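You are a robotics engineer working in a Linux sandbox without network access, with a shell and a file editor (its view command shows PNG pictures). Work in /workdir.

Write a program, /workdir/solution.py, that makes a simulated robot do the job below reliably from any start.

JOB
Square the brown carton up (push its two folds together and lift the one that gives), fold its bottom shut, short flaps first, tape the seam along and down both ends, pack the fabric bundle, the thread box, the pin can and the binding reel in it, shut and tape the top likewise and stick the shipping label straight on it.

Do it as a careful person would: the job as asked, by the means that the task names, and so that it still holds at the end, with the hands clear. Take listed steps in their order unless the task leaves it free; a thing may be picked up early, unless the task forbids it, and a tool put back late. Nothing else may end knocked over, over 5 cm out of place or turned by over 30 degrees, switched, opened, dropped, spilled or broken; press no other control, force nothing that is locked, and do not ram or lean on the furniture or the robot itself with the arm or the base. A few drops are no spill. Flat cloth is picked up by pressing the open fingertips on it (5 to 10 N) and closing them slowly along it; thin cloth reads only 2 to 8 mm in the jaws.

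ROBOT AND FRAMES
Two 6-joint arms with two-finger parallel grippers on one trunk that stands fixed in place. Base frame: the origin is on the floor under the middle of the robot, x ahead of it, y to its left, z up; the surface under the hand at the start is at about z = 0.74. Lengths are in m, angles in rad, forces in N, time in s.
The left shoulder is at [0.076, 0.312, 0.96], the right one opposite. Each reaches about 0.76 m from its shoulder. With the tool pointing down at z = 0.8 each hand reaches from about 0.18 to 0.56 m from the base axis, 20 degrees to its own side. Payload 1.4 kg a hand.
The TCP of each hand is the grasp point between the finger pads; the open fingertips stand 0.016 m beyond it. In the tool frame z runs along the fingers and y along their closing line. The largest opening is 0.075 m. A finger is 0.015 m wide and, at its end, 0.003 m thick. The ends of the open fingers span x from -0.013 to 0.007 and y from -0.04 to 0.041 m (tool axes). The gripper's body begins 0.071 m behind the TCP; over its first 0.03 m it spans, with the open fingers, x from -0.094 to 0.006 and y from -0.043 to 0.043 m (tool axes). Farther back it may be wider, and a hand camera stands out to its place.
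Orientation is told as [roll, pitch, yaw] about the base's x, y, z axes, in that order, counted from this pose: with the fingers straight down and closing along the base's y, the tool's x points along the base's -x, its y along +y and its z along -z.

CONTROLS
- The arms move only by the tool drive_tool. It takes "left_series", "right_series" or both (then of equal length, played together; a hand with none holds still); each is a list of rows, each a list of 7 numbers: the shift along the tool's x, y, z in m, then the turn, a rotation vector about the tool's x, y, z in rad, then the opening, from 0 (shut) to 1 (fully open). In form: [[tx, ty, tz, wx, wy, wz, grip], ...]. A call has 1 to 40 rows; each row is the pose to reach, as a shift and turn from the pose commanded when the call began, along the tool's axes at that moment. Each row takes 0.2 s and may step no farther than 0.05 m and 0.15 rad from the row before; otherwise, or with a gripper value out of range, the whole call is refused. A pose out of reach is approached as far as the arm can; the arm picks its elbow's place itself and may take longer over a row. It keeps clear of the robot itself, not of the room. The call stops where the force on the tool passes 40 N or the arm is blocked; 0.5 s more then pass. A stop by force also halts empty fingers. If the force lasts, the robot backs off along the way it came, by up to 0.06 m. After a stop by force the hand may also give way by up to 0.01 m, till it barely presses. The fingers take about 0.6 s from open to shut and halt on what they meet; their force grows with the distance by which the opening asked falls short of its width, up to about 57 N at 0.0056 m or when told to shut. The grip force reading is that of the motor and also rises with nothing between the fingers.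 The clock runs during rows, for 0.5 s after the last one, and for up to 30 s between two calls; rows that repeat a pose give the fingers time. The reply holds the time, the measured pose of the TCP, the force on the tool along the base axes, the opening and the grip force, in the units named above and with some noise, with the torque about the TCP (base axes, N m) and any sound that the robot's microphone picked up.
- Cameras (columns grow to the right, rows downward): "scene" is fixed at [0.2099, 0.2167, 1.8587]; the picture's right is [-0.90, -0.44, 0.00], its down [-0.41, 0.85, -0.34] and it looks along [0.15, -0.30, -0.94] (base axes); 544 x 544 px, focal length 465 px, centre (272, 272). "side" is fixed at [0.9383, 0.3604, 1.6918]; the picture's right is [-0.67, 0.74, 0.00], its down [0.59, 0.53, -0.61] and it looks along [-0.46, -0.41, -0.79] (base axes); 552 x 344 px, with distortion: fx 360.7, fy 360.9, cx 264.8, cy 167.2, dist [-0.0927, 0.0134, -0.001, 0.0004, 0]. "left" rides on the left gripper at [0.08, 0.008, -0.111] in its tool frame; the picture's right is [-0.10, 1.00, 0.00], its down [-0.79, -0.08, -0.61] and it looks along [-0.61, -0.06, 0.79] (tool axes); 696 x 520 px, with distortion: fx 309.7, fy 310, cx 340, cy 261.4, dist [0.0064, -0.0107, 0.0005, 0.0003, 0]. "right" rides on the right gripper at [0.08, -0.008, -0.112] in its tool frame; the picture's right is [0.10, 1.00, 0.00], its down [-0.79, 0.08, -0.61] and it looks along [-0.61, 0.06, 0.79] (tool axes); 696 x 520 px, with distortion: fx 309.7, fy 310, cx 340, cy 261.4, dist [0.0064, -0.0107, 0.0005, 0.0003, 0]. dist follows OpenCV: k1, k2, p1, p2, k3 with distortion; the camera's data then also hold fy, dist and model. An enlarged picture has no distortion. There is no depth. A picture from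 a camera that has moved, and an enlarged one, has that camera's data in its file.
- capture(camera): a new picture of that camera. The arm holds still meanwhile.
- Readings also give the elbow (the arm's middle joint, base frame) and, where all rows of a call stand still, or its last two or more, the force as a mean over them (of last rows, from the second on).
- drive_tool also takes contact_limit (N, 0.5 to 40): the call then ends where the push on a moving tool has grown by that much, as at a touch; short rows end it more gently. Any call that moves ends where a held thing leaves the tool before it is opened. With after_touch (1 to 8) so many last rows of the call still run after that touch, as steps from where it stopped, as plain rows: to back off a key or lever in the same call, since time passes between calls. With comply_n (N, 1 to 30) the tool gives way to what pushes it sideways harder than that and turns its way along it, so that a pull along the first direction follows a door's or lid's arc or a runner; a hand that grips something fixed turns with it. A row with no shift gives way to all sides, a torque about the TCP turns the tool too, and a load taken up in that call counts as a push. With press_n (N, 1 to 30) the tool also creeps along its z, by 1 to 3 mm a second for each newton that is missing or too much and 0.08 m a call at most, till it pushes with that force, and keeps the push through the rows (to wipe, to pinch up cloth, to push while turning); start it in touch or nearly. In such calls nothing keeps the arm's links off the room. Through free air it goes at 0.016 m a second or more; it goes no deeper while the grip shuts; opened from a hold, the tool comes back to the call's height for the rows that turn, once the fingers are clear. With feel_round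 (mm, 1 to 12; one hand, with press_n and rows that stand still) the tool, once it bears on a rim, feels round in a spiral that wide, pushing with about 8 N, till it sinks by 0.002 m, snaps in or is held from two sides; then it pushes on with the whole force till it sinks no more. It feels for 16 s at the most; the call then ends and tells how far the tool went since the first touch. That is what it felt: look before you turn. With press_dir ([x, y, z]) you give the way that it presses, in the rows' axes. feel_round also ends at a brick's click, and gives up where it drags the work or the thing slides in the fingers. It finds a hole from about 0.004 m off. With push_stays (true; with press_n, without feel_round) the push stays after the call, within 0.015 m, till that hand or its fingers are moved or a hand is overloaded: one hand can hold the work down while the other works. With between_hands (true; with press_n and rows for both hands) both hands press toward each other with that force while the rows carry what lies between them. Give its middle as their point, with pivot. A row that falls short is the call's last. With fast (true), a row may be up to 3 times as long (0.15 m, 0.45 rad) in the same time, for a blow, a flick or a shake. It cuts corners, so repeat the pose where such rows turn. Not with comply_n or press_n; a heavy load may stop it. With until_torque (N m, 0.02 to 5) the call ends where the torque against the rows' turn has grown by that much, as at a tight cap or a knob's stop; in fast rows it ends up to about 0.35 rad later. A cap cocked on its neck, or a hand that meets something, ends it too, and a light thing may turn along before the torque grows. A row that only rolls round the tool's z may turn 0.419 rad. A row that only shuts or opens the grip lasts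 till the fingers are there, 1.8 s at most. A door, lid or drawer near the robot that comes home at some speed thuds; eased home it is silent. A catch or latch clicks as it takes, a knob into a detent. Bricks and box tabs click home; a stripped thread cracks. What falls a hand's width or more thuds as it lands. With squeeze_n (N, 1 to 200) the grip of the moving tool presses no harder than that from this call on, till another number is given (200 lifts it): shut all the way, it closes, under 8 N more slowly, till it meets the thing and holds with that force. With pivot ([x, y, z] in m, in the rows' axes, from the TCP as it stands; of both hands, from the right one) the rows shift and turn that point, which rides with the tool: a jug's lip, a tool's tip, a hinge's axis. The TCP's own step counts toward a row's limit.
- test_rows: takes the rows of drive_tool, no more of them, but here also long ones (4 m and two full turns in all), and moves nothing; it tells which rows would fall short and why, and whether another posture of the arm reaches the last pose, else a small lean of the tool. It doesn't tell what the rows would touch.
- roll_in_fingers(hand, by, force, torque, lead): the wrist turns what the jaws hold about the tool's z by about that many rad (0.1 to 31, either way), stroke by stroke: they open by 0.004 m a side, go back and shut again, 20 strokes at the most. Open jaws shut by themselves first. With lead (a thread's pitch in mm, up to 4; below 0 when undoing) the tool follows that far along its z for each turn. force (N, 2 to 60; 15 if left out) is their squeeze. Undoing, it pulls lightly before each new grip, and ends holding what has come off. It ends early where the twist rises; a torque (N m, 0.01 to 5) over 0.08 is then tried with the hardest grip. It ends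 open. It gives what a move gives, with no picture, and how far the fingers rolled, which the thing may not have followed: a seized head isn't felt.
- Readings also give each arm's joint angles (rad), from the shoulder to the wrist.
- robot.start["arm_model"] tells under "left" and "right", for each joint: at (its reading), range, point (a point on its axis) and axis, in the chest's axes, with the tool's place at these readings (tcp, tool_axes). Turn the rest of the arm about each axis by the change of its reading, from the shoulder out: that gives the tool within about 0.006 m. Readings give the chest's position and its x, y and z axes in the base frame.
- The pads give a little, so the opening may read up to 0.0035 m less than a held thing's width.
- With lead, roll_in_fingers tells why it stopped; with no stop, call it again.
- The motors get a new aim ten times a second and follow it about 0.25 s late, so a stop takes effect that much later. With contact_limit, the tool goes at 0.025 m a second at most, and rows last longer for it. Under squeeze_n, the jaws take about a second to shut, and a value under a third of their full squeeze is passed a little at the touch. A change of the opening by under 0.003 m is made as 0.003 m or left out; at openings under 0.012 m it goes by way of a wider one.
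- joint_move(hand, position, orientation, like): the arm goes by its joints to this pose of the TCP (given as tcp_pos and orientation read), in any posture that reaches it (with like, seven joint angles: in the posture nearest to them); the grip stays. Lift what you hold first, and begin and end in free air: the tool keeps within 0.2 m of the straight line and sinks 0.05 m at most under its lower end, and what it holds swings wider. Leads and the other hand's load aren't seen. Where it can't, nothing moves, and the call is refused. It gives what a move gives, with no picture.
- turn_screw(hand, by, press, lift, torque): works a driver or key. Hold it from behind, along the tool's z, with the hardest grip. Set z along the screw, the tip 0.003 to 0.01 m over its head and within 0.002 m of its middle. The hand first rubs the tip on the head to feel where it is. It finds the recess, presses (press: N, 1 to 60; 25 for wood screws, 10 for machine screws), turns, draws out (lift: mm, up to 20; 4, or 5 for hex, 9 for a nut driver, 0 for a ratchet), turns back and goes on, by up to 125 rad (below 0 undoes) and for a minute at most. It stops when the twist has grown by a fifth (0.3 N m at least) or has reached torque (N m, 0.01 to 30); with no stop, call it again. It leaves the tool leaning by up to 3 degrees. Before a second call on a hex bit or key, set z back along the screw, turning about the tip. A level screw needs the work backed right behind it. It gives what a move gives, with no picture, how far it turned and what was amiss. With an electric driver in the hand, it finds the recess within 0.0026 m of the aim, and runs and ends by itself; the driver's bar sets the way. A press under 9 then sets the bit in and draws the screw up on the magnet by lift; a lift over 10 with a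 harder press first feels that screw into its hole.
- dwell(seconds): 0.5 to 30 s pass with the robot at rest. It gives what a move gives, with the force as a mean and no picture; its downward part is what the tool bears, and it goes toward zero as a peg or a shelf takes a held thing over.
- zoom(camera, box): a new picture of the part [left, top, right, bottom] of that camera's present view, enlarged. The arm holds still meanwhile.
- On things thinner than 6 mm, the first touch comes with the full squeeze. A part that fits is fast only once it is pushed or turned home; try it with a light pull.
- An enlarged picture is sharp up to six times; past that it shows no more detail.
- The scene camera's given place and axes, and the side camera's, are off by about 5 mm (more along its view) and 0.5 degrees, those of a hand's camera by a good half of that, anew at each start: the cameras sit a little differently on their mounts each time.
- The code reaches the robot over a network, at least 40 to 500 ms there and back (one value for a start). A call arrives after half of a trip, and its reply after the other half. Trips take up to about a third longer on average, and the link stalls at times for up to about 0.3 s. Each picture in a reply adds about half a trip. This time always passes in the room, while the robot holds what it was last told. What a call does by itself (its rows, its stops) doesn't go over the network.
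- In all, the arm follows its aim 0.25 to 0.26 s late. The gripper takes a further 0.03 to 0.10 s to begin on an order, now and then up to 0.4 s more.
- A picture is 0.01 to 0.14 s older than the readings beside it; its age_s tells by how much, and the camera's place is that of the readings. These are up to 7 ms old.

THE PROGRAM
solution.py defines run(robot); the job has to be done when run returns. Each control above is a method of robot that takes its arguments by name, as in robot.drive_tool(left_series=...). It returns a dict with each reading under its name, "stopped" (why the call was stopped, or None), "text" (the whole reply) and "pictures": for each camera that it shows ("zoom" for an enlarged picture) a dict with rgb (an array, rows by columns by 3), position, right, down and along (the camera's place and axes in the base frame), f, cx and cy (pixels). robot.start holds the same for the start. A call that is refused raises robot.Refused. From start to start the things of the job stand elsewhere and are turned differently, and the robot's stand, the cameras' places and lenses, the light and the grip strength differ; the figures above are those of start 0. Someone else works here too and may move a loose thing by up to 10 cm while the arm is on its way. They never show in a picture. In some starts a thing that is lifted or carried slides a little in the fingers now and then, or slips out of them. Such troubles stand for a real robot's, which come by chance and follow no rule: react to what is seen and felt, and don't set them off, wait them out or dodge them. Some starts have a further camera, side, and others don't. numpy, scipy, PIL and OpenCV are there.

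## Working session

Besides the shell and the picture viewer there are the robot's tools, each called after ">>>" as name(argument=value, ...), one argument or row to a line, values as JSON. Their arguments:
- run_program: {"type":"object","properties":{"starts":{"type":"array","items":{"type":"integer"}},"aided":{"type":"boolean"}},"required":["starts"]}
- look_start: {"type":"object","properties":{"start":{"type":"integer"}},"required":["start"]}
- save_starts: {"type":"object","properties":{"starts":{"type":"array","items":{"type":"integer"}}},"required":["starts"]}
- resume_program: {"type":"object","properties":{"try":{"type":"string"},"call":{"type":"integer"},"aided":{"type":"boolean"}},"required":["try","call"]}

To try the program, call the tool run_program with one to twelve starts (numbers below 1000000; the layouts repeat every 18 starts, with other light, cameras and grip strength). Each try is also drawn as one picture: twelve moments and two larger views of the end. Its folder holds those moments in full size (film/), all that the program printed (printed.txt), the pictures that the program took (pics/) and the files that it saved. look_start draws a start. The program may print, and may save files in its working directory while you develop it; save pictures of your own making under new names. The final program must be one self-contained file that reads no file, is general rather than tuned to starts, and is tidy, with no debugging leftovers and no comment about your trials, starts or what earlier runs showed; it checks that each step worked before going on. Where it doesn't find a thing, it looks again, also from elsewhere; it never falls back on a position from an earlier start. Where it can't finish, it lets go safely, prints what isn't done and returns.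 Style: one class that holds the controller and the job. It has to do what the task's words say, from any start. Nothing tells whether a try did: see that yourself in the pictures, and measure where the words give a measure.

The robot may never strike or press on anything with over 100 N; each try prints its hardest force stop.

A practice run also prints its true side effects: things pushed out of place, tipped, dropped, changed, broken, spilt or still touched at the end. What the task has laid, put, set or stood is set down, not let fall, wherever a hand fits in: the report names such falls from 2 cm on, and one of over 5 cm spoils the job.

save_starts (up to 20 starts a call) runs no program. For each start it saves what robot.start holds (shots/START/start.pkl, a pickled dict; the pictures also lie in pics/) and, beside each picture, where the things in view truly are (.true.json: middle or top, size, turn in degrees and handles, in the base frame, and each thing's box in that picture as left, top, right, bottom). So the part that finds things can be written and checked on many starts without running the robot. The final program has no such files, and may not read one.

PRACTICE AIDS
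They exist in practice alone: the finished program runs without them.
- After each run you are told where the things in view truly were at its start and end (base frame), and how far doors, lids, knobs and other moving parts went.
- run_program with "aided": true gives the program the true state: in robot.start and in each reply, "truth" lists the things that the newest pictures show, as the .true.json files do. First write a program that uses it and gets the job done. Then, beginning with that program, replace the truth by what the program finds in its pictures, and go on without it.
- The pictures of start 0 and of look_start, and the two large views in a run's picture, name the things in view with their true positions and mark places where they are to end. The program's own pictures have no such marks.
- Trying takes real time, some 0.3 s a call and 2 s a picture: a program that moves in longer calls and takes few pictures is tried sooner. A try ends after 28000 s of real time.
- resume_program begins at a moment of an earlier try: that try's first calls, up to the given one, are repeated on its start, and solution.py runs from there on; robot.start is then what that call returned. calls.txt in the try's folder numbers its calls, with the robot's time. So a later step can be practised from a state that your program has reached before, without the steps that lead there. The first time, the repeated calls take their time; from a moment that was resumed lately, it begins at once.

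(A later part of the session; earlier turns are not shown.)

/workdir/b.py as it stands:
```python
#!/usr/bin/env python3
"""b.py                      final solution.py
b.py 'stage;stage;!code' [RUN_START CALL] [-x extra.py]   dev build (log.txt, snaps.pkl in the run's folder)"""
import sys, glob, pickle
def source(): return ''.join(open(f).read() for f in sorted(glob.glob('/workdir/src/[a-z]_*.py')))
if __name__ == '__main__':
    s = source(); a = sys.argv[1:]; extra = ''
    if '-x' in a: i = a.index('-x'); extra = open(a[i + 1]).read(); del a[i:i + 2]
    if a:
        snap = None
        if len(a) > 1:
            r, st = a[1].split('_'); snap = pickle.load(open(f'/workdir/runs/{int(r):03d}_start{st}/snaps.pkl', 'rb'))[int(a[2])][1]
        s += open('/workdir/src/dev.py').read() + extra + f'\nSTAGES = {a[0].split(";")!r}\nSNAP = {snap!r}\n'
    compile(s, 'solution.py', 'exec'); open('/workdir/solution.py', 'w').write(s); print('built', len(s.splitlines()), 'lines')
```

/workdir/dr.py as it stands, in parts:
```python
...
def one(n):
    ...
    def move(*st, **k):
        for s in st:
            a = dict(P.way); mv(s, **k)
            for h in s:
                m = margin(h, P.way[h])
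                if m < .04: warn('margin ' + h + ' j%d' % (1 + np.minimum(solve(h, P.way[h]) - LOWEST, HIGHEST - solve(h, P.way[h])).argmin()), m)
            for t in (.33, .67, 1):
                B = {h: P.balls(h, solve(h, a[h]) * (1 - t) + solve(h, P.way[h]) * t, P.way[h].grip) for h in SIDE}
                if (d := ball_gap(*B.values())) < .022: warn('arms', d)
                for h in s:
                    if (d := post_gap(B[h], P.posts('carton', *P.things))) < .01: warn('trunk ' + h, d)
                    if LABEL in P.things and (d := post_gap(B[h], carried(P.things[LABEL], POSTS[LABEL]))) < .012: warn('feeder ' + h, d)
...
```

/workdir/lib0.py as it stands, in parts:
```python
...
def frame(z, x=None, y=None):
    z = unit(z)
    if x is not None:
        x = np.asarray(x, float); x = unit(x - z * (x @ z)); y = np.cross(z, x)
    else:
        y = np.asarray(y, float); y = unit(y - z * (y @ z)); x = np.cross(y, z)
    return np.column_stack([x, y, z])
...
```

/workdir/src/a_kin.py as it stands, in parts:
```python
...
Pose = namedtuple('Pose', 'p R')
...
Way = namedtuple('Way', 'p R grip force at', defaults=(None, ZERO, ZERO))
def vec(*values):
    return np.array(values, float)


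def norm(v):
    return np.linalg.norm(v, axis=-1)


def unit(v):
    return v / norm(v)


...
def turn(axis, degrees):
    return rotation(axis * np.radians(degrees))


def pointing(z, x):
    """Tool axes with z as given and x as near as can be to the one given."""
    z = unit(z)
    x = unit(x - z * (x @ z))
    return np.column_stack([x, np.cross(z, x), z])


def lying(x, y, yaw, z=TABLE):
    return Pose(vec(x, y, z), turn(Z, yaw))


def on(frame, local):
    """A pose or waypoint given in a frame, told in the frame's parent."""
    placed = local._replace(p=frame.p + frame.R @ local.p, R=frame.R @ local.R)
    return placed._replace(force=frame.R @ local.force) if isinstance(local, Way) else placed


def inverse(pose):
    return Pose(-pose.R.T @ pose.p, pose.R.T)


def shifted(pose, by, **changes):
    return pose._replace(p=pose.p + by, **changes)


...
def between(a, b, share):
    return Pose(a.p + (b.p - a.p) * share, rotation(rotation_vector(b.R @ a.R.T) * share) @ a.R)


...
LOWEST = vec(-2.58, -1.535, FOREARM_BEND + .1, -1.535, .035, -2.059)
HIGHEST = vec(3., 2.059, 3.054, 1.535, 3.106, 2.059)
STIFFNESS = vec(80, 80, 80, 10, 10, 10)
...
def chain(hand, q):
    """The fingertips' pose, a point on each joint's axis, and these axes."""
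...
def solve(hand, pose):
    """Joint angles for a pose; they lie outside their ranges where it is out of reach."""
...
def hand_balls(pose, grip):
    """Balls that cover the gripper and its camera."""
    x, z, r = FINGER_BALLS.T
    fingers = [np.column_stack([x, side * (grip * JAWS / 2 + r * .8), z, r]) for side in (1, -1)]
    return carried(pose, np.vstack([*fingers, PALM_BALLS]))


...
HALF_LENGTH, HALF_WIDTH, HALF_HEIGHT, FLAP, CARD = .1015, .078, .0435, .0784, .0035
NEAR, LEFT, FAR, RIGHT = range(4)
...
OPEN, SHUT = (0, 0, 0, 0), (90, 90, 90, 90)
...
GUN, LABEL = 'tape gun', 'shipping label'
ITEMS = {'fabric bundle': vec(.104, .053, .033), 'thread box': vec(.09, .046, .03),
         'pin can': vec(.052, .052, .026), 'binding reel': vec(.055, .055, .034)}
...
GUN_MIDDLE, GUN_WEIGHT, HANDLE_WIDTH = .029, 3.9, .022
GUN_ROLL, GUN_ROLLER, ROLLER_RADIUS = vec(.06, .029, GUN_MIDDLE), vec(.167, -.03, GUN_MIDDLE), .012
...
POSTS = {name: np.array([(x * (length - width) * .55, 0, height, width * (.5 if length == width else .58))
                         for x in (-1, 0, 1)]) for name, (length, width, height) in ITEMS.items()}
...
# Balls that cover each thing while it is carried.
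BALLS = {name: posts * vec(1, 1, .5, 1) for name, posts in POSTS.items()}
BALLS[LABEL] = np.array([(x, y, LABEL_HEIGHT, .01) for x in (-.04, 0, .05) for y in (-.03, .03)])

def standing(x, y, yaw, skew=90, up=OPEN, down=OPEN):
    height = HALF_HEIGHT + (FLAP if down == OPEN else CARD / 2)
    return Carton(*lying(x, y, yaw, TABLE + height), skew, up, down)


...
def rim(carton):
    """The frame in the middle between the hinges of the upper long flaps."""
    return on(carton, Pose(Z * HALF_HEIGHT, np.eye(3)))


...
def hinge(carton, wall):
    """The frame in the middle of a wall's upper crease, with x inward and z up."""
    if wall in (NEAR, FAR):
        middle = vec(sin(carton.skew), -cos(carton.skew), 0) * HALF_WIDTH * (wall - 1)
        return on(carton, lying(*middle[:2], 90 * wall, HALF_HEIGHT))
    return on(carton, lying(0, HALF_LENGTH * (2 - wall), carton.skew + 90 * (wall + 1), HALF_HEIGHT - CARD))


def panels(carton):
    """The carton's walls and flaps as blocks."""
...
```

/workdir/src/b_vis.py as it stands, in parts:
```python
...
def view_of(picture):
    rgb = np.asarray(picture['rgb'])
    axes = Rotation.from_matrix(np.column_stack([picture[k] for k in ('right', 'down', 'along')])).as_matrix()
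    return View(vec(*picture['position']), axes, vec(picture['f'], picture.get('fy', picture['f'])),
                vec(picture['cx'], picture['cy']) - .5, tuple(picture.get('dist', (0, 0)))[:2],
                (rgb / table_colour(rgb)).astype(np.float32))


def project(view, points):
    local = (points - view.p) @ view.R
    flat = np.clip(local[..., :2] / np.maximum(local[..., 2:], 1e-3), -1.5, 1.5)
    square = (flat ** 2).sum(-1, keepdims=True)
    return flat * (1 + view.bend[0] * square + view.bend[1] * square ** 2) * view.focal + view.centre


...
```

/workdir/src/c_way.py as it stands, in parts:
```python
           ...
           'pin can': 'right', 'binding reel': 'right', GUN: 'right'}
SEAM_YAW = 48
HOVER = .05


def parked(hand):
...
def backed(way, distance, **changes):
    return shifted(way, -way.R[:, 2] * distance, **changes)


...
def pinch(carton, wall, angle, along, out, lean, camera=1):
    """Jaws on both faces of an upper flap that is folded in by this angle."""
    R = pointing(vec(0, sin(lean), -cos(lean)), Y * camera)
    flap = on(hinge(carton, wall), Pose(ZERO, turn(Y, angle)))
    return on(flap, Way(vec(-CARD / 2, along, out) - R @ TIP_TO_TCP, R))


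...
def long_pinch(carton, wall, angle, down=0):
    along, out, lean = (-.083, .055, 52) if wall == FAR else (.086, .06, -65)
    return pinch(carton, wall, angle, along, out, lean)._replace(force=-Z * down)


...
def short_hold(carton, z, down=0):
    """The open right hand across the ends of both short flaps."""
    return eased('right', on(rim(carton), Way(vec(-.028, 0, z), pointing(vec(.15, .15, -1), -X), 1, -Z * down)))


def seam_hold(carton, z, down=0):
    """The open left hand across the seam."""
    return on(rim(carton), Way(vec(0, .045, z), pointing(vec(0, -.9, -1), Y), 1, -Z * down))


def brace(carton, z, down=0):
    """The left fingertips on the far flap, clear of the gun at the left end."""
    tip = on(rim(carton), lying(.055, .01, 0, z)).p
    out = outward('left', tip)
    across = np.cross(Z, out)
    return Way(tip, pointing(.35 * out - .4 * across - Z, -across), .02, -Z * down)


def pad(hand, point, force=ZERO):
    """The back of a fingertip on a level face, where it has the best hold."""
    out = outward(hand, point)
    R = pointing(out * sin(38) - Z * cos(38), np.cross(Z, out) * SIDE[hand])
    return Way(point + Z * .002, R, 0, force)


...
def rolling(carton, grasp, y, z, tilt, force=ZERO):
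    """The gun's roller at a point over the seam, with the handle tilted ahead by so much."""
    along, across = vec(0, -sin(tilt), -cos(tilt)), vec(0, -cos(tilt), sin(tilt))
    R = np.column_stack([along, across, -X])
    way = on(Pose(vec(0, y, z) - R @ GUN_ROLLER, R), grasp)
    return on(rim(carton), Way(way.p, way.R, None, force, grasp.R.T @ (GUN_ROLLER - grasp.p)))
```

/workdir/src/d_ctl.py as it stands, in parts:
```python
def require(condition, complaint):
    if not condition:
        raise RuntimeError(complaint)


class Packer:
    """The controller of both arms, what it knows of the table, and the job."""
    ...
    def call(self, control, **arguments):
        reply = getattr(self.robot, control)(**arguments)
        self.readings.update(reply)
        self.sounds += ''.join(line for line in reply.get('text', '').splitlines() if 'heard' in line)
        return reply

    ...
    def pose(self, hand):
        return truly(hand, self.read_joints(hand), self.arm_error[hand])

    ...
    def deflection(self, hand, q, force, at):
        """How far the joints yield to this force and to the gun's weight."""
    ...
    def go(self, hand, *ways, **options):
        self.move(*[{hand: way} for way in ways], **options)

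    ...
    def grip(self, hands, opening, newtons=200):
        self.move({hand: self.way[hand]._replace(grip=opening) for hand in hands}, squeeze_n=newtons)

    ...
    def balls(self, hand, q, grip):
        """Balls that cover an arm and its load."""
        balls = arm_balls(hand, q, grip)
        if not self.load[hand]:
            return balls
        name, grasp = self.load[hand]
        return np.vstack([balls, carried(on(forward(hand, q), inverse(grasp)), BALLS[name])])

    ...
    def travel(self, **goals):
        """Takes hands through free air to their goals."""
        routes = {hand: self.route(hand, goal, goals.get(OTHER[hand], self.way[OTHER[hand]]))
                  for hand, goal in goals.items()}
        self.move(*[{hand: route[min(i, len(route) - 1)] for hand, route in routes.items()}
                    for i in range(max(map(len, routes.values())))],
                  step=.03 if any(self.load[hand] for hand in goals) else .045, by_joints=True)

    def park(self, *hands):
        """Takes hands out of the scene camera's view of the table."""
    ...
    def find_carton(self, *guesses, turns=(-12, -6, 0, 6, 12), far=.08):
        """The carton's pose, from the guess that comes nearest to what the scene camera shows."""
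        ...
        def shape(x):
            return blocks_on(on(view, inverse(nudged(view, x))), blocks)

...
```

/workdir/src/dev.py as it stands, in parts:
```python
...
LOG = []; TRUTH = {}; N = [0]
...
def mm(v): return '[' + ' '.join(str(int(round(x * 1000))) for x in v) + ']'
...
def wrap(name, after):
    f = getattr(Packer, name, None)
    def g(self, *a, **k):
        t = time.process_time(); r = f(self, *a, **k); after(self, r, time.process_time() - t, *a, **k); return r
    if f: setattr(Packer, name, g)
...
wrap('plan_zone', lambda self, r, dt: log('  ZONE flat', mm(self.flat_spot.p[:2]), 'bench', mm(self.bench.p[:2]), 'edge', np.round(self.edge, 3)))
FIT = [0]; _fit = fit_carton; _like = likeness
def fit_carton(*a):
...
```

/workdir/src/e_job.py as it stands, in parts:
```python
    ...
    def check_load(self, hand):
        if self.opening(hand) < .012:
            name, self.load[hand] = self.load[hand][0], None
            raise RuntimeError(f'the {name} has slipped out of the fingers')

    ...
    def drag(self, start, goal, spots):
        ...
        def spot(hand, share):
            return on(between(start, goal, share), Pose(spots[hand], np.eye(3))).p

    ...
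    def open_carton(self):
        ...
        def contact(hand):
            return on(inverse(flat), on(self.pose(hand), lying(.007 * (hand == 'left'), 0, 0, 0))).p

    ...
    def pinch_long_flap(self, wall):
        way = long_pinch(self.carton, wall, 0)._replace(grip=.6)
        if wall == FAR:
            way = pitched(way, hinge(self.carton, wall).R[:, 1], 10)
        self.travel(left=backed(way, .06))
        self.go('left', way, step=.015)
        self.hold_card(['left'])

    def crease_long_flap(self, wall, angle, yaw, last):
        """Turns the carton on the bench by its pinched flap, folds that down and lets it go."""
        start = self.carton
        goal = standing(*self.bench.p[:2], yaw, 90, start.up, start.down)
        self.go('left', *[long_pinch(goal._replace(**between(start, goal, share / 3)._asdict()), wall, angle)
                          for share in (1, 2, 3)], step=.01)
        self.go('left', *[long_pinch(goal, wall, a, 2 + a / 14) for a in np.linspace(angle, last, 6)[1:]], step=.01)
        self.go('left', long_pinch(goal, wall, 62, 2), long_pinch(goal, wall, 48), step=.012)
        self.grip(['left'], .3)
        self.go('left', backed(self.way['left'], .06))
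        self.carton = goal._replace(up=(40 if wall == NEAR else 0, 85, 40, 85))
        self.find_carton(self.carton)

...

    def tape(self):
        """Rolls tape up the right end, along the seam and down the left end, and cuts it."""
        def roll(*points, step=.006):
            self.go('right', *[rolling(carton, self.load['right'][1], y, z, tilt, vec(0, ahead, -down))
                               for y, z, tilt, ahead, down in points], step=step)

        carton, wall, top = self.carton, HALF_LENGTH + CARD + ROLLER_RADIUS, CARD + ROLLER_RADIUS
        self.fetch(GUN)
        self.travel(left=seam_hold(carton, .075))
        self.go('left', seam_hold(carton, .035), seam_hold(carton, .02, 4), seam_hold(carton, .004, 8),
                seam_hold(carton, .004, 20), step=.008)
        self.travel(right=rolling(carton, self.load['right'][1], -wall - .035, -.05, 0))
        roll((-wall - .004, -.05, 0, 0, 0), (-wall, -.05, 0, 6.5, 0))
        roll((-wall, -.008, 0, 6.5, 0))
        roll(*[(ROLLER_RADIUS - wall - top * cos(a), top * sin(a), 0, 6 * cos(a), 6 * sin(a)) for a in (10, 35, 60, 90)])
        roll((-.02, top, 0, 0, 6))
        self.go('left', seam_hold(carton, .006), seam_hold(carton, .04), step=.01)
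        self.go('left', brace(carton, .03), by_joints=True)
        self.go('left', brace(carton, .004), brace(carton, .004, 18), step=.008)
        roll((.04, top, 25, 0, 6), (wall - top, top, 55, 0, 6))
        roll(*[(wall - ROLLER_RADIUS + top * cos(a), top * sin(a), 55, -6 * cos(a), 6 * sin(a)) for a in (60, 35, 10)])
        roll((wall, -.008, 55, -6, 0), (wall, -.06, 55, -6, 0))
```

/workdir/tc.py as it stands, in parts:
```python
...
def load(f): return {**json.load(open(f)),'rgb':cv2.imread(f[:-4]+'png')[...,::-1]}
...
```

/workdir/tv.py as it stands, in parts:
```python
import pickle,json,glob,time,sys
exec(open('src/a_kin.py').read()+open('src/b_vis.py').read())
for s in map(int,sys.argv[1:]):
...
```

```bash
cd /workdir && export OMP_NUM_THREADS=1 && python3 - <<'E'
import re
s=open('src/e_job.py').read()
a=s.index('    def crease_long_flap'); b=s.index('    def tape(self)')
s=s[:a]+'''    def carry_by_flap(self, wall, angle, yaw):
        """Slides the carton by its pinched flap to the middle of the bench and turns it to this yaw."""
        start = self.carton
        self.carton = standing(*self.bench.p[:2], yaw, 90, start.up, start.down)
        self.go('left', *[long_pinch(start._replace(**between(start, self.carton, share / 3)._asdict()), wall, angle)
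                          for share in (1, 2, 3)], step=.01)

    def crease_long_flap(self, wall, first, last):
        self.go('left', *[long_pinch(self.carton, wall, angle, 2 + angle / 14)
                          for angle in np.linspace(first, last, 6)[1:]], step=.01)
        self.go('left', long_pinch(self.carton, wall, 62, 2), long_pinch(self.carton, wall, 45), step=.012)

    def release_long_flap(self, near_angle):
        self.grip(['left'], .3)
        self.go('left', backed(self.way['left'], .06))
        self.carton = self.carton._replace(up=(near_angle, 85, 40, 85))
        self.find_carton(self.carton)

    def fold_far_flap(self):
        """Starts the far long flap over the short ones, which the right hand holds down."""
        self.travel(right=short_hold(self.carton, .07))
        self.go('right', short_hold(self.carton, .03), short_hold(self.carton, -.018, 4), step=.01)
        self.pinch_long_flap(FAR)
        self.go('left', *[long_pinch(self.carton, FAR, angle, 2) for angle in (25, 40, 55)], step=.01)
        self.go('right', short_hold(self.carton, .03), shifted(short_hold(self.carton, .1), -Y * .02))
        self.park('right')
        self.carry_by_flap(FAR, 55, -7)
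        self.crease_long_flap(FAR, 55, 84)
        self.release_long_flap(0)

    def fold_near_flap(self):
        self.pinch_long_flap(NEAR)
        self.carry_by_flap(NEAR, 0, 24)
        self.crease_long_flap(NEAR, 0, 88)
        self.carry_by_flap(NEAR, 45, SEAM_YAW)
        self.release_long_flap(40)

'''+s[b:]
open('src/e_job.py','w').write(s)
s=open('src/c_way.py').read()
a=s.index('    tip = on(rim(carton), lying(.055'); b=s.index('def pad(')
s=s[:a]+'''    return on(rim(carton), Way(vec(.06, .06, z), pointing(vec(-.85, -1.1, -1), turn(Z, 95) @ X), .02, -Z * down))


'''+s[b:]
s=s.replace('SEAM_YAW = 48','SEAM_YAW = 51').replace('(.086, .06, -65)','(.086, .06, -62)')
open('src/c_way.py','w').write(s)
s=open('src/a_kin.py').read()
s=s.replace('''BALLS = {name: posts * vec(1, 1, .5, 1) for name, posts in POSTS.items()}
''','''BALLS = {name: POSTS[name] * vec(1, 1, .5, 1) for name in ITEMS}
BALLS[GUN] = np.array([(x, 0, GUN_MIDDLE, .018) for x in np.linspace(-.113, 0, 6)]
                      + [(*(GUN_ROLL + turn(Z, angle) @ X * .028), .033) for angle in range(0, 360, 60)]
                      + [(.13, -.005, GUN_MIDDLE, .027), (.16, -.022, GUN_MIDDLE, .028)])
''')
open('src/a_kin.py','w').write(s)
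E
sed -i 's/                m = margin(h, P.way\[h\])/                qa = solve(h, P.way[h]); qa = qa + P.deflection(h, qa, P.way[h].force, P.way[h].at); m = min(margin(h, P.way[h]), (qa - LOWEST).min(), (HIGHEST - qa).min())/' dr.py
Q=-q python3 dr.py 'plan_zone;!self.carton=standing(*self.bench.p[:2],3);!self.things={LABEL:self.things[LABEL]};fold_short_flaps;fold_far_flap;fold_near_flap' 1 15;Q=-q python3 dr.py 'plan_zone;!self.carton=standing(*self.bench.p[:2],0,down=SHUT);!self.things={LABEL:self.things[LABEL]};fold_short_flaps;fold_far_flap;fold_near_flap' 1 15; Q=-q python3 dr.py 'make_room;!self.carton=standing(*self.bench.p[:2],51,up=(40,85,40,85));tape' 1 15
```

```text
1: 104s 
15: 103s 
1: 104s 
15: 103s fold_far_flap/carry_by_flap feeder left 0.010; fold_far_flap/crease_long_flap feeder left -0.002; release_long_flap/grip feeder left 0.009
1: 120s tape/roll arms 0.016
15: 167s relocate/pick feeder left 0.011; pick/grip feeder left 0.011; tape/roll arms 0.016
```

```bash
cd /workdir && python3 b.py 'square;fold_short_flaps;fold_far_flap;fold_near_flap;tape' 62_1 106
```

```text
built 1553 lines
```

>>> resume_program(
  try="062_start1",
  call=106,
  aided=true,
)

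```text
start 1: the program ran to its end; ended at 374 s after 63 calls; force stops 0; side effects: wr carton back bottom is still touched; wr gun is still touched; picture: runs/063_start1/film.png
truly, at the start (base frame, m): brown carton middle [0.429, 0.179, 0.742], turned -57.0 degrees; fabric bundle middle [0.265, 0.421, 0.756], turned -73.0 degrees; brown carton inside top [0.397, 0.158, 0.821], turned -57.0 degrees; thread box middle [0.398, 0.448, 0.755], turned -110.0 degrees; pin can middle [0.427, -0.296, 0.753], turned -135.0 degrees; binding reel middle [0.397, -0.185, 0.757], turned 115.0 degrees; shipping label middle [0.538, 0.452, 0.815], turned -113.0 degrees; brown carton left wall middle [0.416, 0.199, 0.748], turned to 2.0 degrees (shut 90.0, open 0.0); brown carton left bottom flap middle [0.349, 0.156, 0.748], turned to 0.0 degrees (shut 90.0, open 0.0); brown carton front bottom flap middle [0.359, 0.134, 0.742], turned to 0.0 degrees (shut 90.0, open 0.0); brown carton back bottom flap middle [0.443, 0.003, 0.751], turned to 0.0 degrees (shut 90.0, open 0.0); brown carton left top flap middle [0.483, 0.242, 0.748], turned to 0.0 degrees (shut 90.0, open 0.0); brown carton right bottom flap middle [0.459, -0.015, 0.744], turned to -0.0 degrees (shut 90.0, open 0.0); brown carton front top flap middle [0.499, 0.224, 0.742], turned to 0.0 degrees (shut 90.0, open 0.0); brown carton back wall middle [0.513, 0.048, 0.751], turned to 178.0 degrees (shut 90.0, open 0.0); label feeder middle [0.561, 0.441, 0.777], turned -113.0 degrees
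truly, at the end (base frame, m): brown carton middle [0.31, 0.025, 0.862], turned -57.0 degrees; fabric bundle middle [0.265, 0.421, 0.756], turned -73.0 degrees; brown carton inside top [0.377, 0.069, 0.9], turned -57.0 degrees; thread box middle [0.398, 0.448, 0.755], turned -110.0 degrees; pin can middle [0.427, -0.296, 0.753], turned -135.0 degrees; binding reel middle [0.4, -0.382, 0.757], turned 115.0 degrees; shipping label middle [0.538, 0.452, 0.815], turned -113.0 degrees; brown carton back bottom flap middle [0.414, 0.086, 0.906], turned to 90.3 degrees (shut 90.0, open 0.0); red tape gun middle [0.347, 0.051, 1.001], turned -55.0 degrees; brown carton right bottom flap middle [0.415, 0.014, 0.902], turned to 90.0 degrees (shut 90.0, open 0.0); brown carton back wall middle [0.447, 0.107, 0.862], turned to 92.5 degrees (shut 90.0, open 0.0); brown carton front bottom flap middle [0.339, 0.045, 0.925], turned to 61.6 degrees (shut 90.0, open 0.0); brown carton left bottom flap middle [0.342, 0.119, 0.902], turned to 90.0 degrees (shut 90.0, open 0.0); brown carton right wall middle [0.435, -0.02, 0.862], turned to 87.5 degrees (shut 90.0, open 0.0); brown carton back top flap middle [0.449, 0.109, 0.779], turned to -3.9 degrees (shut 90.0, open 0.0); brown carton left wall middle [0.322, 0.153, 0.862], turned to 87.5 degrees (shut 90.0, open 0.0)
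truly, parts that move: brown carton left wall turns from 90 (shut) to 0 (open) degrees: 2 at the start, 2 to 135 on the way, 87.5 at the end; brown carton left bottom flap turns from 90 (shut) to 0 (open) degrees: 0 at the start, -0.2 to 146 on the way, 90 at the end; brown carton front bottom flap turns from 90 (shut) to 0 (open) degrees: 0 at the start, -4.1 to 90.3 on the way, 61.6 at the end; brown carton back bottom flap turns from 90 (shut) to 0 (open) degrees: 0 at the start, -7.8 to 90.3 on the way, 90.3 at the end; brown carton left top flap turns from 90 (shut) to 0 (open) degrees: 0 at the start, -37.7 to 0.1 on the way, -14.5 at the end; brown carton right bottom flap turns from 90 (shut) to 0 (open) degrees: -0 at the start, -0.7 to 143.1 on the way, 90 at the end; brown carton front top flap turns from 90 (shut) to 0 (open) degrees: 0 at the start, -3.5 to 2.7 on the way, 1.4 at the end; brown carton back wall turns from 90 (shut) to 0 (open) degrees: 178 at the start, 45 to 178 on the way, 92.5 at the end
```

```bash
cd /workdir && cut -c1-190 runs/063_start1/log.txt | tail -n +12; head -c 600 runs/063_start1/calls.txt | head -3; tail -2 runs/063_start1/calls.txt | cut -c1-100
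```

```text
117 travel  l[425 109 954] e[-1 0 -3] r0 o2.2 r[438 -153 958] e[-2 3 1] r0 o0.9 C[455 -28 862] y4 t90 s85  
118 fold_short_flaps  l[424 32 901] e[0 9 -7] r2 o2.2 r[438 -74 900] e[-4 -4 -8] r2 o0.7 C[455 -26 862] y4 t90 s88 lb99 rb95 
119 fold_short_flaps  l[424 48 864] e[0 10 2] r1 o2.0 r[440 -94 863] e[-2 -8 1] r2 o0.7 C[455 -26 862] y4 t90 s88 lb146 rb143 
120 fold_short_flaps  l[424 61 959] e[-1 0 -2] r0 o2.2 r[441 -109 959] e[0 1 -2] r0 o0.9 C[455 -26 862] y4 t90 s88 lb76 rb74 
121 travel  l[174 546 992] e[0 1 2] r0 o2.2 r[171 -544 989] e[-3 1 -1] r1 o0.9 C[455 -26 862] y4 t90 s88 lb76 rb74 
122   SEEN C[454 -22 862] y4.1 s90.0 up(0, 71.0, 0, 71.0) fit 0.84 true C[455 -26 862] y4 t90 s88 lb76 rb74 0s
== fold_far_flap @122
123 travel  r[426 -22 977] e[1 1 2] r1 o75.0 C[455 -26 862] y4 t90 s88 lb76 rb74 
124 fold_far_flap  r[424 -24 886] e[-2 0 -1] r0 o75.0 C[455 -26 862] y4 t90 s88 lb101 rb110 
125 travel  l[523 100 987] e[2 -1 0] r0 o44.7 C[455 -26 862] y4 t90 s88 lb101 rb110 
126 pinch_long_flap  l[529 54 950] e[-1 -1 -1] r0 o44.7 C[455 -26 862] y4 t90 s88 lb101 rb110 
127 grip  l[527 53 945] e[-3 -1 -5] r1 o2.7 C[462 -26 862] y3 t90 s88 lb101 rb110 bb8 
128 fold_far_flap  l[502 60 937] e[11 8 4] r5 o3.1 C[471 -20 864] y7 t89 s87 lb104 rb113 fb-4 bb48 ft-4 
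129 fold_far_flap  r[422 -43 1015] e[-4 1 10] r2 o75.0 C[468 -32 871] y5 t85 s90 lb87 rb87 bb50 ft-4 
130 travel  r[172 -544 989] e[-2 1 -1] r0 o75.0 C[468 -32 870] y5 t85 s90 lb87 rb87 bb50 ft-4 
131 carry_by_flap  l[504 42 937] e[-1 -3 4] r1 o2.7 C[454 -33 865] y-8 t88 s90 lb87 rb87 bb52 ft-4 
132 crease_long_flap  l[494 45 916] e[-2 -1 4] r4 o2.7 C[451 -28 864] y-8 t90 s90 lb91 rb89 bb79 ft3 
133 crease_long_flap  l[509 43 938] e[-2 -1 0] r0 o2.6 C[453 -29 863] y-8 t90 s90 lb86 rb86 bb44 ft3 
134 grip  l[509 43 939] e[-2 -1 0] r1 o22.6 C[453 -29 862] y-8 t90 s90 lb86 rb86 bb40 ft3 
135 release_long_flap  l[489 94 962] e[-1 0 -2] r0 o22.6 C[453 -29 862] y-8 t90 s90 lb86 rb86 bb40 
136 travel  l[174 544 990] e[0 -1 0] r0 o22.6 C[453 -29 862] y-8 t90 s90 lb86 rb86 bb40 
137   SEEN C[451 -24 862] y-7.1 s90.0 up(0, 85, 40, 85) fit 0.88 true C[453 -29 862] y-8 t90 s90 lb86 rb86 bb40 0s
== fold_near_flap @137
138 travel  l[387 111 984] e[0 1 -2] r0 o43.5 C[453 -29 862] y-8 t90 s90 lb86 rb86 bb40 
139 pinch_long_flap  l[380 57 958] e[-1 0 0] r0 o43.5 C[453 -29 862] y-8 t90 s90 lb86 rb86 bb40 
140 grip  l[380 57 958] e[-1 0 0] r0 o2.6 C[455 -30 862] y-8 t90 s90 lb86 rb86 bb39 
141 carry_by_flap  l[351 12 960] e[-2 -1 2] r1 o2.6 C[458 -29 863] y22 t90 s90 lb86 rb86 bb39 
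142 crease_long_flap  l[438 41 953] e[36 6 44] r26 o2.7 C[511 -34 893] y27 t104 s90 lb87 rb87 fb51 bb38 lt-38 
143 crease_long_flap  l[391 28 945] e[3 -1 1] r1 o2.6 C[471 -28 862] y23 t90 s88 lb88 rb88 fb44 bb38 lt-14 
144 carry_by_flap  l[374 -8 948] e[1 -1 4] r1 o2.6 C[468 -28 863] y49 t91 s88 lb88 rb88 fb44 bb38 lt-14 
145 grip  l[373 -8 947] e[1 -1 3] r0 o22.6 C[468 -28 862] y49 t90 s88 lb88 rb88 fb36 bb38 lt-14 
146 release_long_flap  l[344 41 964] e[0 0 0] r0 o22.6 C[467 -27 862] y48 t90 s88 lb88 rb88 fb33 bb38 lt-14 
147 travel  l[173 542 989] e[-1 -3 -1] r0 o22.6 C[467 -27 862] y48 t90 s88 lb88 rb88 fb33 bb38 lt-14 
148   SEEN C[464 -22 862] y48.9 s90.0 up(40, 85, 40, 85) fit 0.84 true C[467 -27 862] y48 t90 s88 lb88 rb88 fb33 bb38 lt-14 0s
== tape @148
149   SEEN tape gun [527 -378] y53 true [526 -397 769] y49.0 t0
150 travel  r[513 -427 804] e[0 1 1] r0 o60.0 C[467 -27 862] y48 t90 s88 lb88 rb88 fb33 bb38 lt-14 
151   like 0.68
152 pick  r[512 -426 754] e[-1 1 0] r0 o60.0 C[467 -27 862] y48 t90 s88 lb88 rb88 fb33 bb38 lt-14 
153 grip  r[513 -426 753] e[0 2 -1] r0 o21.8 C[467 -27 862] y48 t90 s88 lb88 rb88 fb33 bb38 lt-14 
154 pick  r[513 -424 800] e[0 3 -3] r0 o21.8 C[467 -27 862] y48 t90 s88 lb88 rb88 fb33 bb38 lt-14 
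155 travel  l[427 6 980] e[-3 -1 -1] r0 o74.6 C[467 -27 862] y48 t90 s88 lb88 rb88 fb33 bb38 lt-14 
156 tape  l[426 -5 907] e[-4 -12 -2] r3 o74.1 C[469 -25 862] y48 t90 s89 lb90 rb90 fb88 bb90 lt-14 
157 travel  r[568 -127 906] e[-11 -5 50] r1 o21.8 C[470 -24 862] y48 t90 s89 lb90 rb90 fb89 bb90 lt-14 
158 travel  r[572 -123 851] e[-7 -1 -5] r2 o21.9 C[470 -24 862] y48 t90 s89 lb90 rb90 fb89 bb90 lt-14 
159 roll  r[550 -100 850] e[-2 -1 -5] r1 o21.8 C[470 -24 862] y48 t90 s89 lb90 rb90 fb90 bb90 lt-14 
160 roll  r[547 -103 886] e[-5 -4 -11] r2 o21.8 C[470 -24 862] y48 t90 s88 lb90 rb90 fb90 bb90 lt-14 heard: rip 
161 roll  r[536 -123 875] e[-7 -32 -46] r7 o21.8 C[470 -23 862] y48 t90 s88 lb90 rb90 fb90 bb90 lt-14 
162 roll  r[529 -118 887] e[50 -83 -34] r15 o21.9 C[468 -22 864] y48 t90 s88 lb90 rb90 fb90 bb90 lt-14 
163 tape  l[427 4 945] e[-3 -3 0] r1 o74.6 C[406 41 862] y37 t90 s88 lb89 rb89 fb53 bb60 lt-14 
164 tape  l[459 60 939] e[1 -3 4] r1 o1.2 C[404 57 862] y41 t90 s88 lb89 rb89 fb53 bb58 lt-14 bt3 
165 tape  l[464 63 909] e[6 0 -1] r1 o0.2 C[402 56 862] y41 t90 s88 lb90 rb90 fb53 bb90 lt-14 
166 roll  r[421 -62 902] e[34 -106 -19] r13 o21.8 C[394 61 862] y38 t90 s88 lb90 rb90 fb49 bb90 lt-14 heard: snap 
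167 roll  r[399 -50 913] e[11 -95 -8] r16 o21.8 C[381 66 862] y34 t90 s88 lb90 rb90 fb49 bb90 lt-14 bt-4 
168 roll  r[394 -58 928] e[21 -115 20] r21 o21.8 C[378 66 862] y33 t90 s88 lb90 rb90 fb45 bb90 lt-14 bt-4 
169 roll  r[409 -50 908] e[33 -105 62] r21 o21.8 C[378 66 862] y33 t90 s88 lb90 rb90 fb62 bb90 lt-14 bt-4 
== end @169
1 2.1 s drive_tool
2 2.3 s test_rows
3 2.4 s test_rows
168 370.4 s drive_tool
169 373.5 s drive_tool
```

View /workdir/runs/063_start1/film.png

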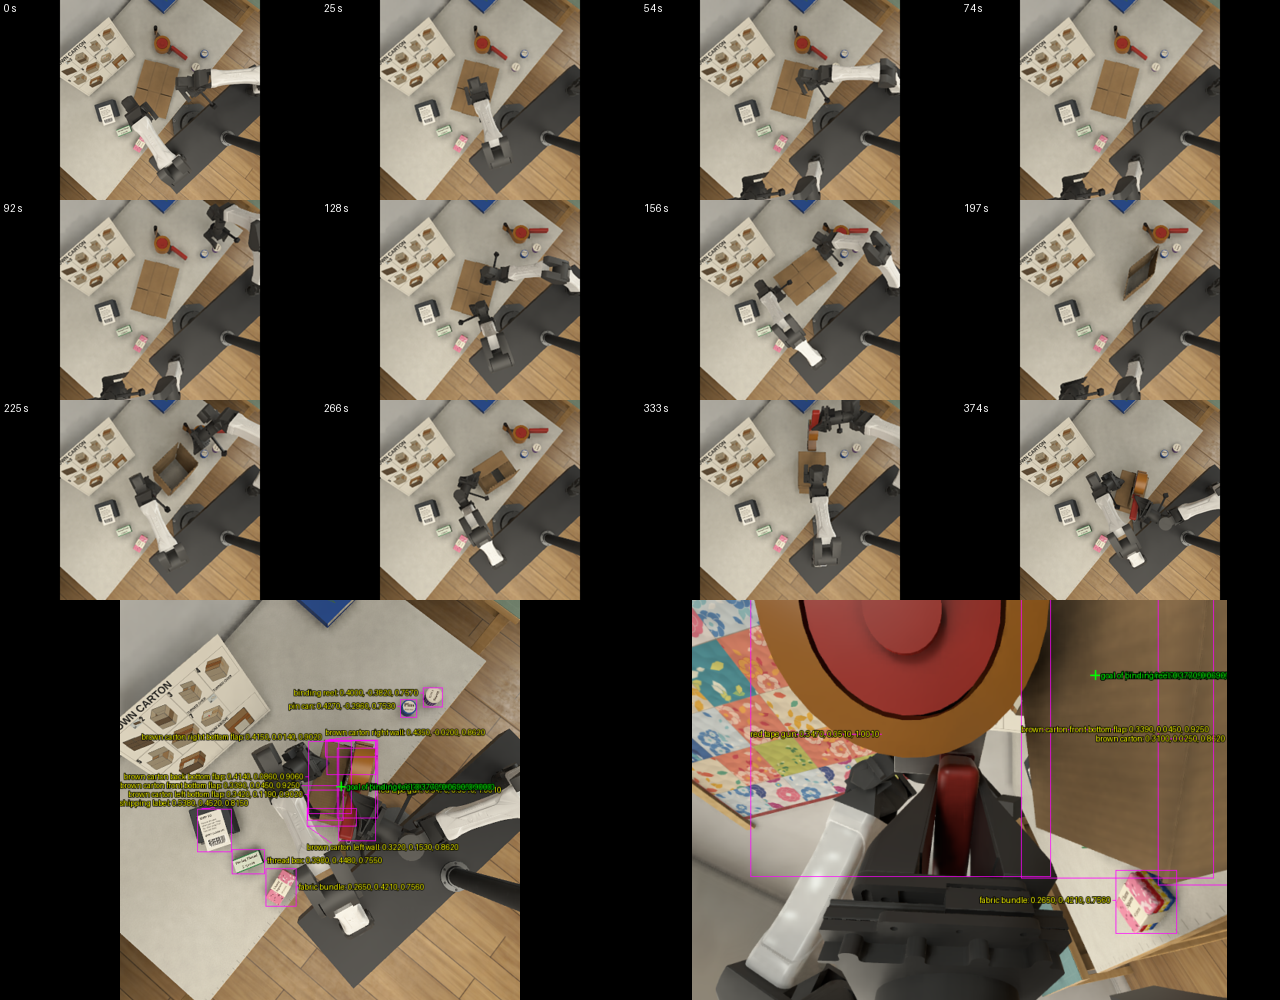

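```bash
cd /workdir && export OMP_NUM_THREADS=1 && cat > t.py <<'E'
import b,pickle; exec(b.source())
np.set_printoptions(precision=2,suppress=True,linewidth=200)
P=Packer.__new__(Packer); P.load={'left':None}
for yaw in (24,32,40):
  c=standing(.455,-.02,yaw)
  for a in (0,35,53,70,80,88):
    w=long_pinch(c,NEAR,a,2+a/14); q=solve('left',w); d=P.deflection('left',q,w.force,w.at)
    ax=hinge(c,NEAR).R[:,1]; _,pts,axes=chain('left',q)
    J=np.vstack([np.cross(axes,w.p-pts).T,axes.T]); Cm=J@np.diag(1/STIFFNESS)@J.T
    print(yaw,a,q,d,'mm/N',np.diag(c.R.T@Cm[:3,:3]@c.R)*1000,'mm/Nm',c.R.T@Cm[:3,3:]@ax*1000)
E
python3 t.py; cat e20.py | head -60; grep -n "^1[34][0-9] " runs/063_start1/calls.txt | sed -n 11,14p; ls runs/063_start1 runs/063_start1/film
```

```text
24 0 [ 0.59 -0.11  2.33 -0.09  1.08 -0.29] [ 0.    0.01  0.01  0.04  0.01 -0.  ] mm/N [6.07 2.96 7.42] mm/Nm [-17.32   7.29 -13.14]
24 35 [0.34 0.2  2.1  0.02 0.6  0.02] [ 0.    0.02  0.02  0.04  0.05 -0.01] mm/N [5.91 1.95 5.16] mm/Nm [-20.07   9.45  -6.45]
24 53 [ 0.27  0.38  2.02 -0.02  0.4   0.22] [ 0.    0.03  0.02  0.04  0.07 -0.02] mm/N [5.13 1.57 4.72] mm/Nm [-18.17   9.3   -2.37]
24 70 [ 0.23  0.54  2.   -0.25  0.24  0.55] [ 0.    0.03  0.02  0.03  0.08 -0.03] mm/N [4.41 1.55 4.26] mm/Nm [-14.4    8.79  -1.25]
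24 80 [ 0.22  0.66  2.04 -0.64  0.17  0.93] [ 0.    0.04  0.02  0.04  0.07 -0.03] mm/N [4.24 1.92 3.47] mm/Nm [-10.38   7.27  -3.55]
24 88 [ 0.21  0.81  2.06 -1.19  0.14  1.43] [ 0.    0.04  0.02  0.05  0.02 -0.04] mm/N [4.24 2.3  2.67] mm/Nm [-4.23  3.13 -6.03]
32 0 [ 0.7  -0.12  2.36 -0.15  1.3  -0.15] [ 0.    0.01  0.01  0.04  0.   -0.  ] mm/N [5.85 3.25 8.22] mm/Nm [-14.05   4.75  -8.19]
32 35 [ 0.4   0.11  2.24 -0.19  0.76  0.21] [ 0.    0.02  0.02  0.06  0.03 -0.01] mm/N [5.86 2.25 5.87] mm/Nm [-16.52   9.61  -7.22]
32 53 [ 0.31  0.29  2.21 -0.34  0.54  0.47] [ 0.    0.03  0.02  0.06  0.05 -0.02] mm/N [5.32 1.85 4.93] mm/Nm [-14.93   9.89  -5.3 ]
32 70 [ 0.26  0.48  2.21 -0.68  0.39  0.85] [ 0.    0.03  0.02  0.06  0.05 -0.03] mm/N [4.77 1.88 4.05] mm/Nm [-10.96   8.5   -5.35]
32 80 [ 0.24  0.63  2.22 -1.02  0.33  1.17] [ 0.    0.04  0.02  0.07  0.04 -0.03] mm/N [4.54 2.08 3.45] mm/Nm [-7.02  5.99 -6.46]
32 88 [ 0.24  0.77  2.21 -1.35  0.31  1.49] [ 0.    0.04  0.02  0.07  0.01 -0.04] mm/N [4.43 2.17 3.09] mm/Nm [-2.88  2.72 -7.02]
40 0 [ 0.81 -0.1   2.35 -0.18  1.52 -0.03] [0.   0.01 0.01 0.04 0.   0.  ] mm/N [5.81 3.4  8.65] mm/Nm [-12.51   0.98  -1.67]
40 35 [ 0.48  0.05  2.33 -0.32  0.94  0.36] [ 0.    0.02  0.02  0.08  0.03 -0.01] mm/N [5.65 2.63 6.91] mm/Nm [-13.1    8.05  -5.38]
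40 53 [ 0.37  0.22  2.35 -0.55  0.71  0.64] [ 0.    0.03  0.02  0.08  0.04 -0.02] mm/N [5.25 2.21 5.72] mm/Nm [-11.58   8.92  -5.51]
40 70 [ 0.3   0.43  2.36 -0.91  0.56  1.  ] [ 0.    0.03  0.02  0.09  0.04 -0.03] mm/N [4.8  2.12 4.66] mm/Nm [-8.06  7.39 -6.11]
40 80 [ 0.28  0.59  2.36 -1.21  0.5   1.27] [ 0.    0.04  0.02  0.09  0.02 -0.03] mm/N [4.6  2.16 4.13] mm/Nm [-4.92  5.02 -6.69]
40 88 [ 0.27  0.73  2.34 -1.47  0.48  1.51] [ 0.    0.04  0.02  0.1   0.01 -0.04] mm/N [4.51 2.15 3.85] mm/Nm [-1.95  2.42 -6.86]
def run(robot):
    c = Ctl(robot); resume(c,CMD,0); c.grip={'left':0,'right':.02}; c.call('capture',camera='scene'); h='left'
    c.go('right',(c.cmd['right'][0]+[-.03,-.1,.03],))
    def PF(H,be,t,sg,r,ue,back=0,g=None,f=0):
        u=np.sin(np.radians(be))*H[1]+np.cos(np.radians(be))*Z; t=np.radians(t); R=frame(-u*np.cos(t)-e*np.sin(t),x=sg*(e*np.cos(t)-u*np.sin(t)))
        return W(h,H[0]+u*r+e*ue-R[:,2]*back,R,-Z*f,g)
    B=flap(c,'bbf'); e=np.cross(B[1],Z); a=(B,)
    c.go(h,PF(B,81,52,-1,.055,.083,f=8),v=.01); CC(c,'85'); S(c,h)
    c.go(h,PF(B,60,52,-1,.055,.083,f=2),PF(B,52,52,-1,.055,.083,g=.0),PF(B,52,52,-1,.055,.083,g=.3),PF(B,52,52,-1,.055,.083,.06,.3)); CC(c,'rel')
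    F=flap(c,'fbf'); e=np.cross(Z,F[1])
    c.jgo(h,PF(F,0,65,1,.06,.086,.07,.6)); c.go(h,PF(F,0,65,1,.06,.086,0,.6),v=.015); c.go(h,(None,None,0)); CC(c,'pinch'); E(c,h)
    for be,f in ((25,4),(50,6),(72,7),(88,8)):
        c.go(h,PF(F,be-10,65,1,.06,.086,f=f),PF(F,be,65,1,.06,.086,f=f),v=.01); CC(c,be); E(c,h)
    c.go(h,PF(F,60,65,1,.06,.086,f=2),PF(F,42,65,1,.06,.086),PF(F,42,65,1,.06,.086,g=.3),PF(F,42,65,1,.06,.086,.06,.3)); CC(c,'rel')
    F=flap(c,'fbf'); B=flap(c,'bbf'); C=(F[0]+B[0])/2; m=F[1]; e=np.cross(Z,m); print(C)
    RH=frame(-Z-e*.9,x=e); p=C+e*.045
    c.go(h,WT(h,p+Z*.09+e*.03,RH,g=1),WT(h,p+Z*.07,RH,g=1))
    for z,f in ((.03,0),(.02,4),(.004,4),(.004,9),(.004,14),(.004,20)):
        c.go(h,WT(h,p+Z*z,RH,-Z*f,g=1),v=.008); CC(c,f); S(c,h)
    zoom_at(c,'side',[.46,0,.92],.2)
    c.save()
140:140 284.0 s drive_tool
141:141 286.5 s drive_tool
142:142 291.6 s drive_tool
143:143 294.3 s drive_tool
runs/063_start1:
calls.txt
film
film.png
log.txt
pics
printed.txt
snaps.pkl
solution.py

runs/063_start1/film:
00_0s.png
01_25s.png
02_54s.png
03_74s.png
04_92s.png
05_128s.png
06_156s.png
07_197s.png
08_225s.png
09_266s.png
10_333s.png
11_374s.png
```

```bash
cd /workdir && export OMP_NUM_THREADS=1 && cat > t.py <<'E'
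import b,pickle; exec(b.source())
np.set_printoptions(precision=2,suppress=True,linewidth=200)
P=Packer.__new__(Packer); P.load={'left':None}
def mj(w):
    q=solve('left',w); q2=q+P.deflection('left',q,w.force,w.at); m=np.minimum(np.minimum(q,q2)-LOWEST,HIGHEST-np.maximum(q,q2)); return m.min(),m.argmin()+1
def blockgap(balls,blk):
    ax=np.array([unit(v) for v in blk[1:]]); h=norm(blk[1:]); d=abs((balls[:,:3]-blk[0])@ax.T)-h
    return (norm(np.maximum(d,0))-balls[:,3]).min()
for lean in (62,68,74,80):
  for out in (.06,):
    c=standing(.455,-.02,20)
    g=min(blockgap(hand_balls(pinch(c,NEAR,a,.086,out,-lean),0),panels(c._replace(up=(0,90,f,90)))[7]) for a in range(0,90,4) for f in (30,40,48))
    print(lean,out,f'gap {g:.3f}',*['%5.2fj%d'%min(mj(pinch(standing(.455,y,yaw,down=d),NEAR,a,.086,out,-lean)._replace(force=-Z*(2+a/14))) for y in (-.02,-.07) for d in (OPEN,SHUT) for a in (0,30,60,75,88)) for yaw in (-7,0,5,10,15,20,25,30)],'carry51', '%5.2fj%d'%min(mj(backed(pinch(standing(.455,y,51,down=d),NEAR,45,.086,out,-lean),k)) for y in (-.02,-.07) for d in (OPEN,SHUT) for k in (0,.06)))
E
python3 t.py
```

```text
62 0.06 gap -0.009 -1.25j4 -1.23j4 -1.21j4 -1.15j4 -0.40j4  0.03j5  0.13j5  0.02j4 carry51  0.34j3
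68 0.06 gap -0.000 -1.25j4 -1.22j4 -1.17j4 -0.40j4  0.04j5  0.12j4  0.01j4 -0.08j4 carry51  0.24j3
74 0.06 gap 0.008 -1.24j4 -1.19j4 -0.33j4  0.04j5  0.10j4  0.00j4 -0.08j4 -0.16j4 carry51  0.11j4
80 0.06 gap 0.012 -1.23j4 -0.03j5  0.05j5  0.09j4 -0.00j4 -0.08j4 -0.16j4 -0.24j4 carry51 -0.19j4
```

```bash
cd /workdir && export OMP_NUM_THREADS=1 && python3 - <<'E'
s=open('src/e_job.py').read()
b=s.index('    def tape(self)')
s=s[:b]+'''    def roll(self, *points):
        """Takes the gun's roller through points: y, z, tilt, and its push ahead and down."""
        self.go('right', *[rolling(self.carton, self.load['right'][1], y, z, tilt, vec(0, ahead, -down))
                           for y, z, tilt, ahead, down in points], step=.006)
        self.check_load('right')
        return on(inverse(rim(self.carton)), on(self.pose('right'), lying(*self.way['right'].at[:2], 0, self.way['right'].at[2]))).p

    def hold_seam(self):
        self.travel(left=seam_hold(self.carton, .075))
        self.go('left', *[seam_hold(self.carton, *step) for step in ((.035, 0), (.02, 4), (.004, 8), (.004, 20))],
                step=.008)
        require(abs(self.pose('left').p[2] - self.way['left'].p[2]) < .012, 'the long flaps do not lie level')

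    def start_tape(self):
        """Rolls tape up the right end and on to the middle of the seam."""
        self.travel(right=rolling(self.carton, self.load['right'][1], -ON_END - .035, -.05, 0))
        x, y, _ = self.roll((-ON_END - .004, -.05, 0, 0, 0), (-ON_END, -.05, 0, 6.5, 0))
        require(abs(y + ON_END) < .015, "the roller is not on the carton's end")
        self.carton = on(self.carton, lying(-x, y + ON_END, 0, 0))._asdict() and shifted(self.carton, self.carton.R @ vec(-x, y + ON_END, 0))
        self.roll((-ON_END, -.004, 0, 6.5, 0))
        require(any(self.roll((-ON_END, z, 0, 3.5, 0))[1] > .009 - ON_END for z in np.arange(.008, .05, .006)),
                'the roller does not get over the edge')
        z = self.roll((.02 - ON_END, ON_TOP, 0, 1.5, 2), (.025 - ON_END, ON_TOP, 0, 1, 6), (-.02, ON_TOP, 0, 1, 6))[2]
        require(abs(z - ON_TOP) < .02, 'the roller is not on the seam')
        self.load['right'] = GUN, shifted(self.load['right'][1], X * (ON_TOP - z))

    def end_tape(self):
        """Rolls tape along the rest of the seam and down the left end."""
        carton = self.carton
        self.go('left', seam_hold(carton, .006), seam_hold(carton, .04), step=.01)
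        self.go('left', brace(carton, .03), by_joints=True)
        self.go('left', brace(carton, .004), brace(carton, .004, 18), step=.008)
        self.roll((.04, ON_TOP, 25, 1, 6), (ON_END - .02, ON_TOP, 55, 1, 6))
        self.roll((ON_END - .008, ON_TOP, 55, 1, 3), (ON_END, .003, 55, 0, 1))
        self.roll((ON_END, -.01, 55, -2, 1), (ON_END, -.014, 55, -6, 1))
        self.roll((ON_END, -.06, 55, -6, 1))
'''
s=s.replace("self.carry_by_flap(NEAR, 0, 24)","self.carry_by_flap(NEAR, 0, 18)").replace("(NEAR, 0, 88)","(NEAR, 0, 84)")
s=s.replace("on(self.carton, lying(-x, y + ON_END, 0, 0))._asdict() and ","")
s=s.replace("on(inverse(rim(self.carton)), on(self.pose('right'), lying(*self.way['right'].at[:2], 0, self.way['right'].at[2]))).p","place(on(inverse(rim(self.carton)), self.pose('right')), self.way['right'].at)")
s=s.replace("on(between(start, goal, share), Pose(spots[hand], np.eye(3))).p","place(between(start, goal, share), spots[hand])")
s=s.replace("on(inverse(flat), on(self.pose(hand), lying(.007 * (hand == 'left'), 0, 0, 0))).p","place(on(inverse(flat), self.pose(hand)), X * .007 * (hand == 'left'))")
open('src/e_job.py','w').write(s)
s=open('src/c_way.py').read()
s=s.replace('(.086, .06, -62)','(.086, .06, -74)').replace("HOVER = .05\n","HOVER = .05\nON_END, ON_TOP = HALF_LENGTH + CARD + ROLLER_RADIUS, CARD + ROLLER_RADIUS\n")
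open('src/c_way.py','w').write(s)
s=open('src/a_kin.py').read()
s=s.replace('''def inverse(pose):''','''def place(frame, point):
    return frame.p + frame.R @ point


def inverse(pose):''')
open('src/a_kin.py','w').write(s)
s=open('src/dev.py').read()
s=s.replace("FIT = [0]","wrap('roll', lambda self, r, dt, *a: LOG.__setitem__(-1, LOG[-1] + f' ROLLER {mm(r)}'))\ndef look(self, cam, p, half):\n    v = view_of(self.robot.capture(camera=cam)['pictures'][cam]); N[0] += 1; c = project(v, np.array(p)); r = half * v.focal[0] / norm(v.p - p); h, w = v.image.shape[:2]\n    self.call('zoom', camera=cam, box=[int(max(c[0] - r * w / h, 0)), int(max(c[1] - r, 0)), int(min(c[0] + r * w / h, w)), int(min(c[1] + r, h))])\nFIT = [0]",1)
open('src/dev.py','w').write(s)
E
python3 b.py "fold_near_flap;fetch(GUN);hold_seam;start_tape;end_tape;!look(self,'side',(.42,0,.88),.2);roll((ON_END,-.06,38,-6,1));roll((ON_END+.003,-.06,28,-6,1));roll((ON_END+.007,-.06,15,-6,1));roll((ON_END+.007,-.06,15,-10,1))" 63_1 137
```

```text
built 1576 lines
```

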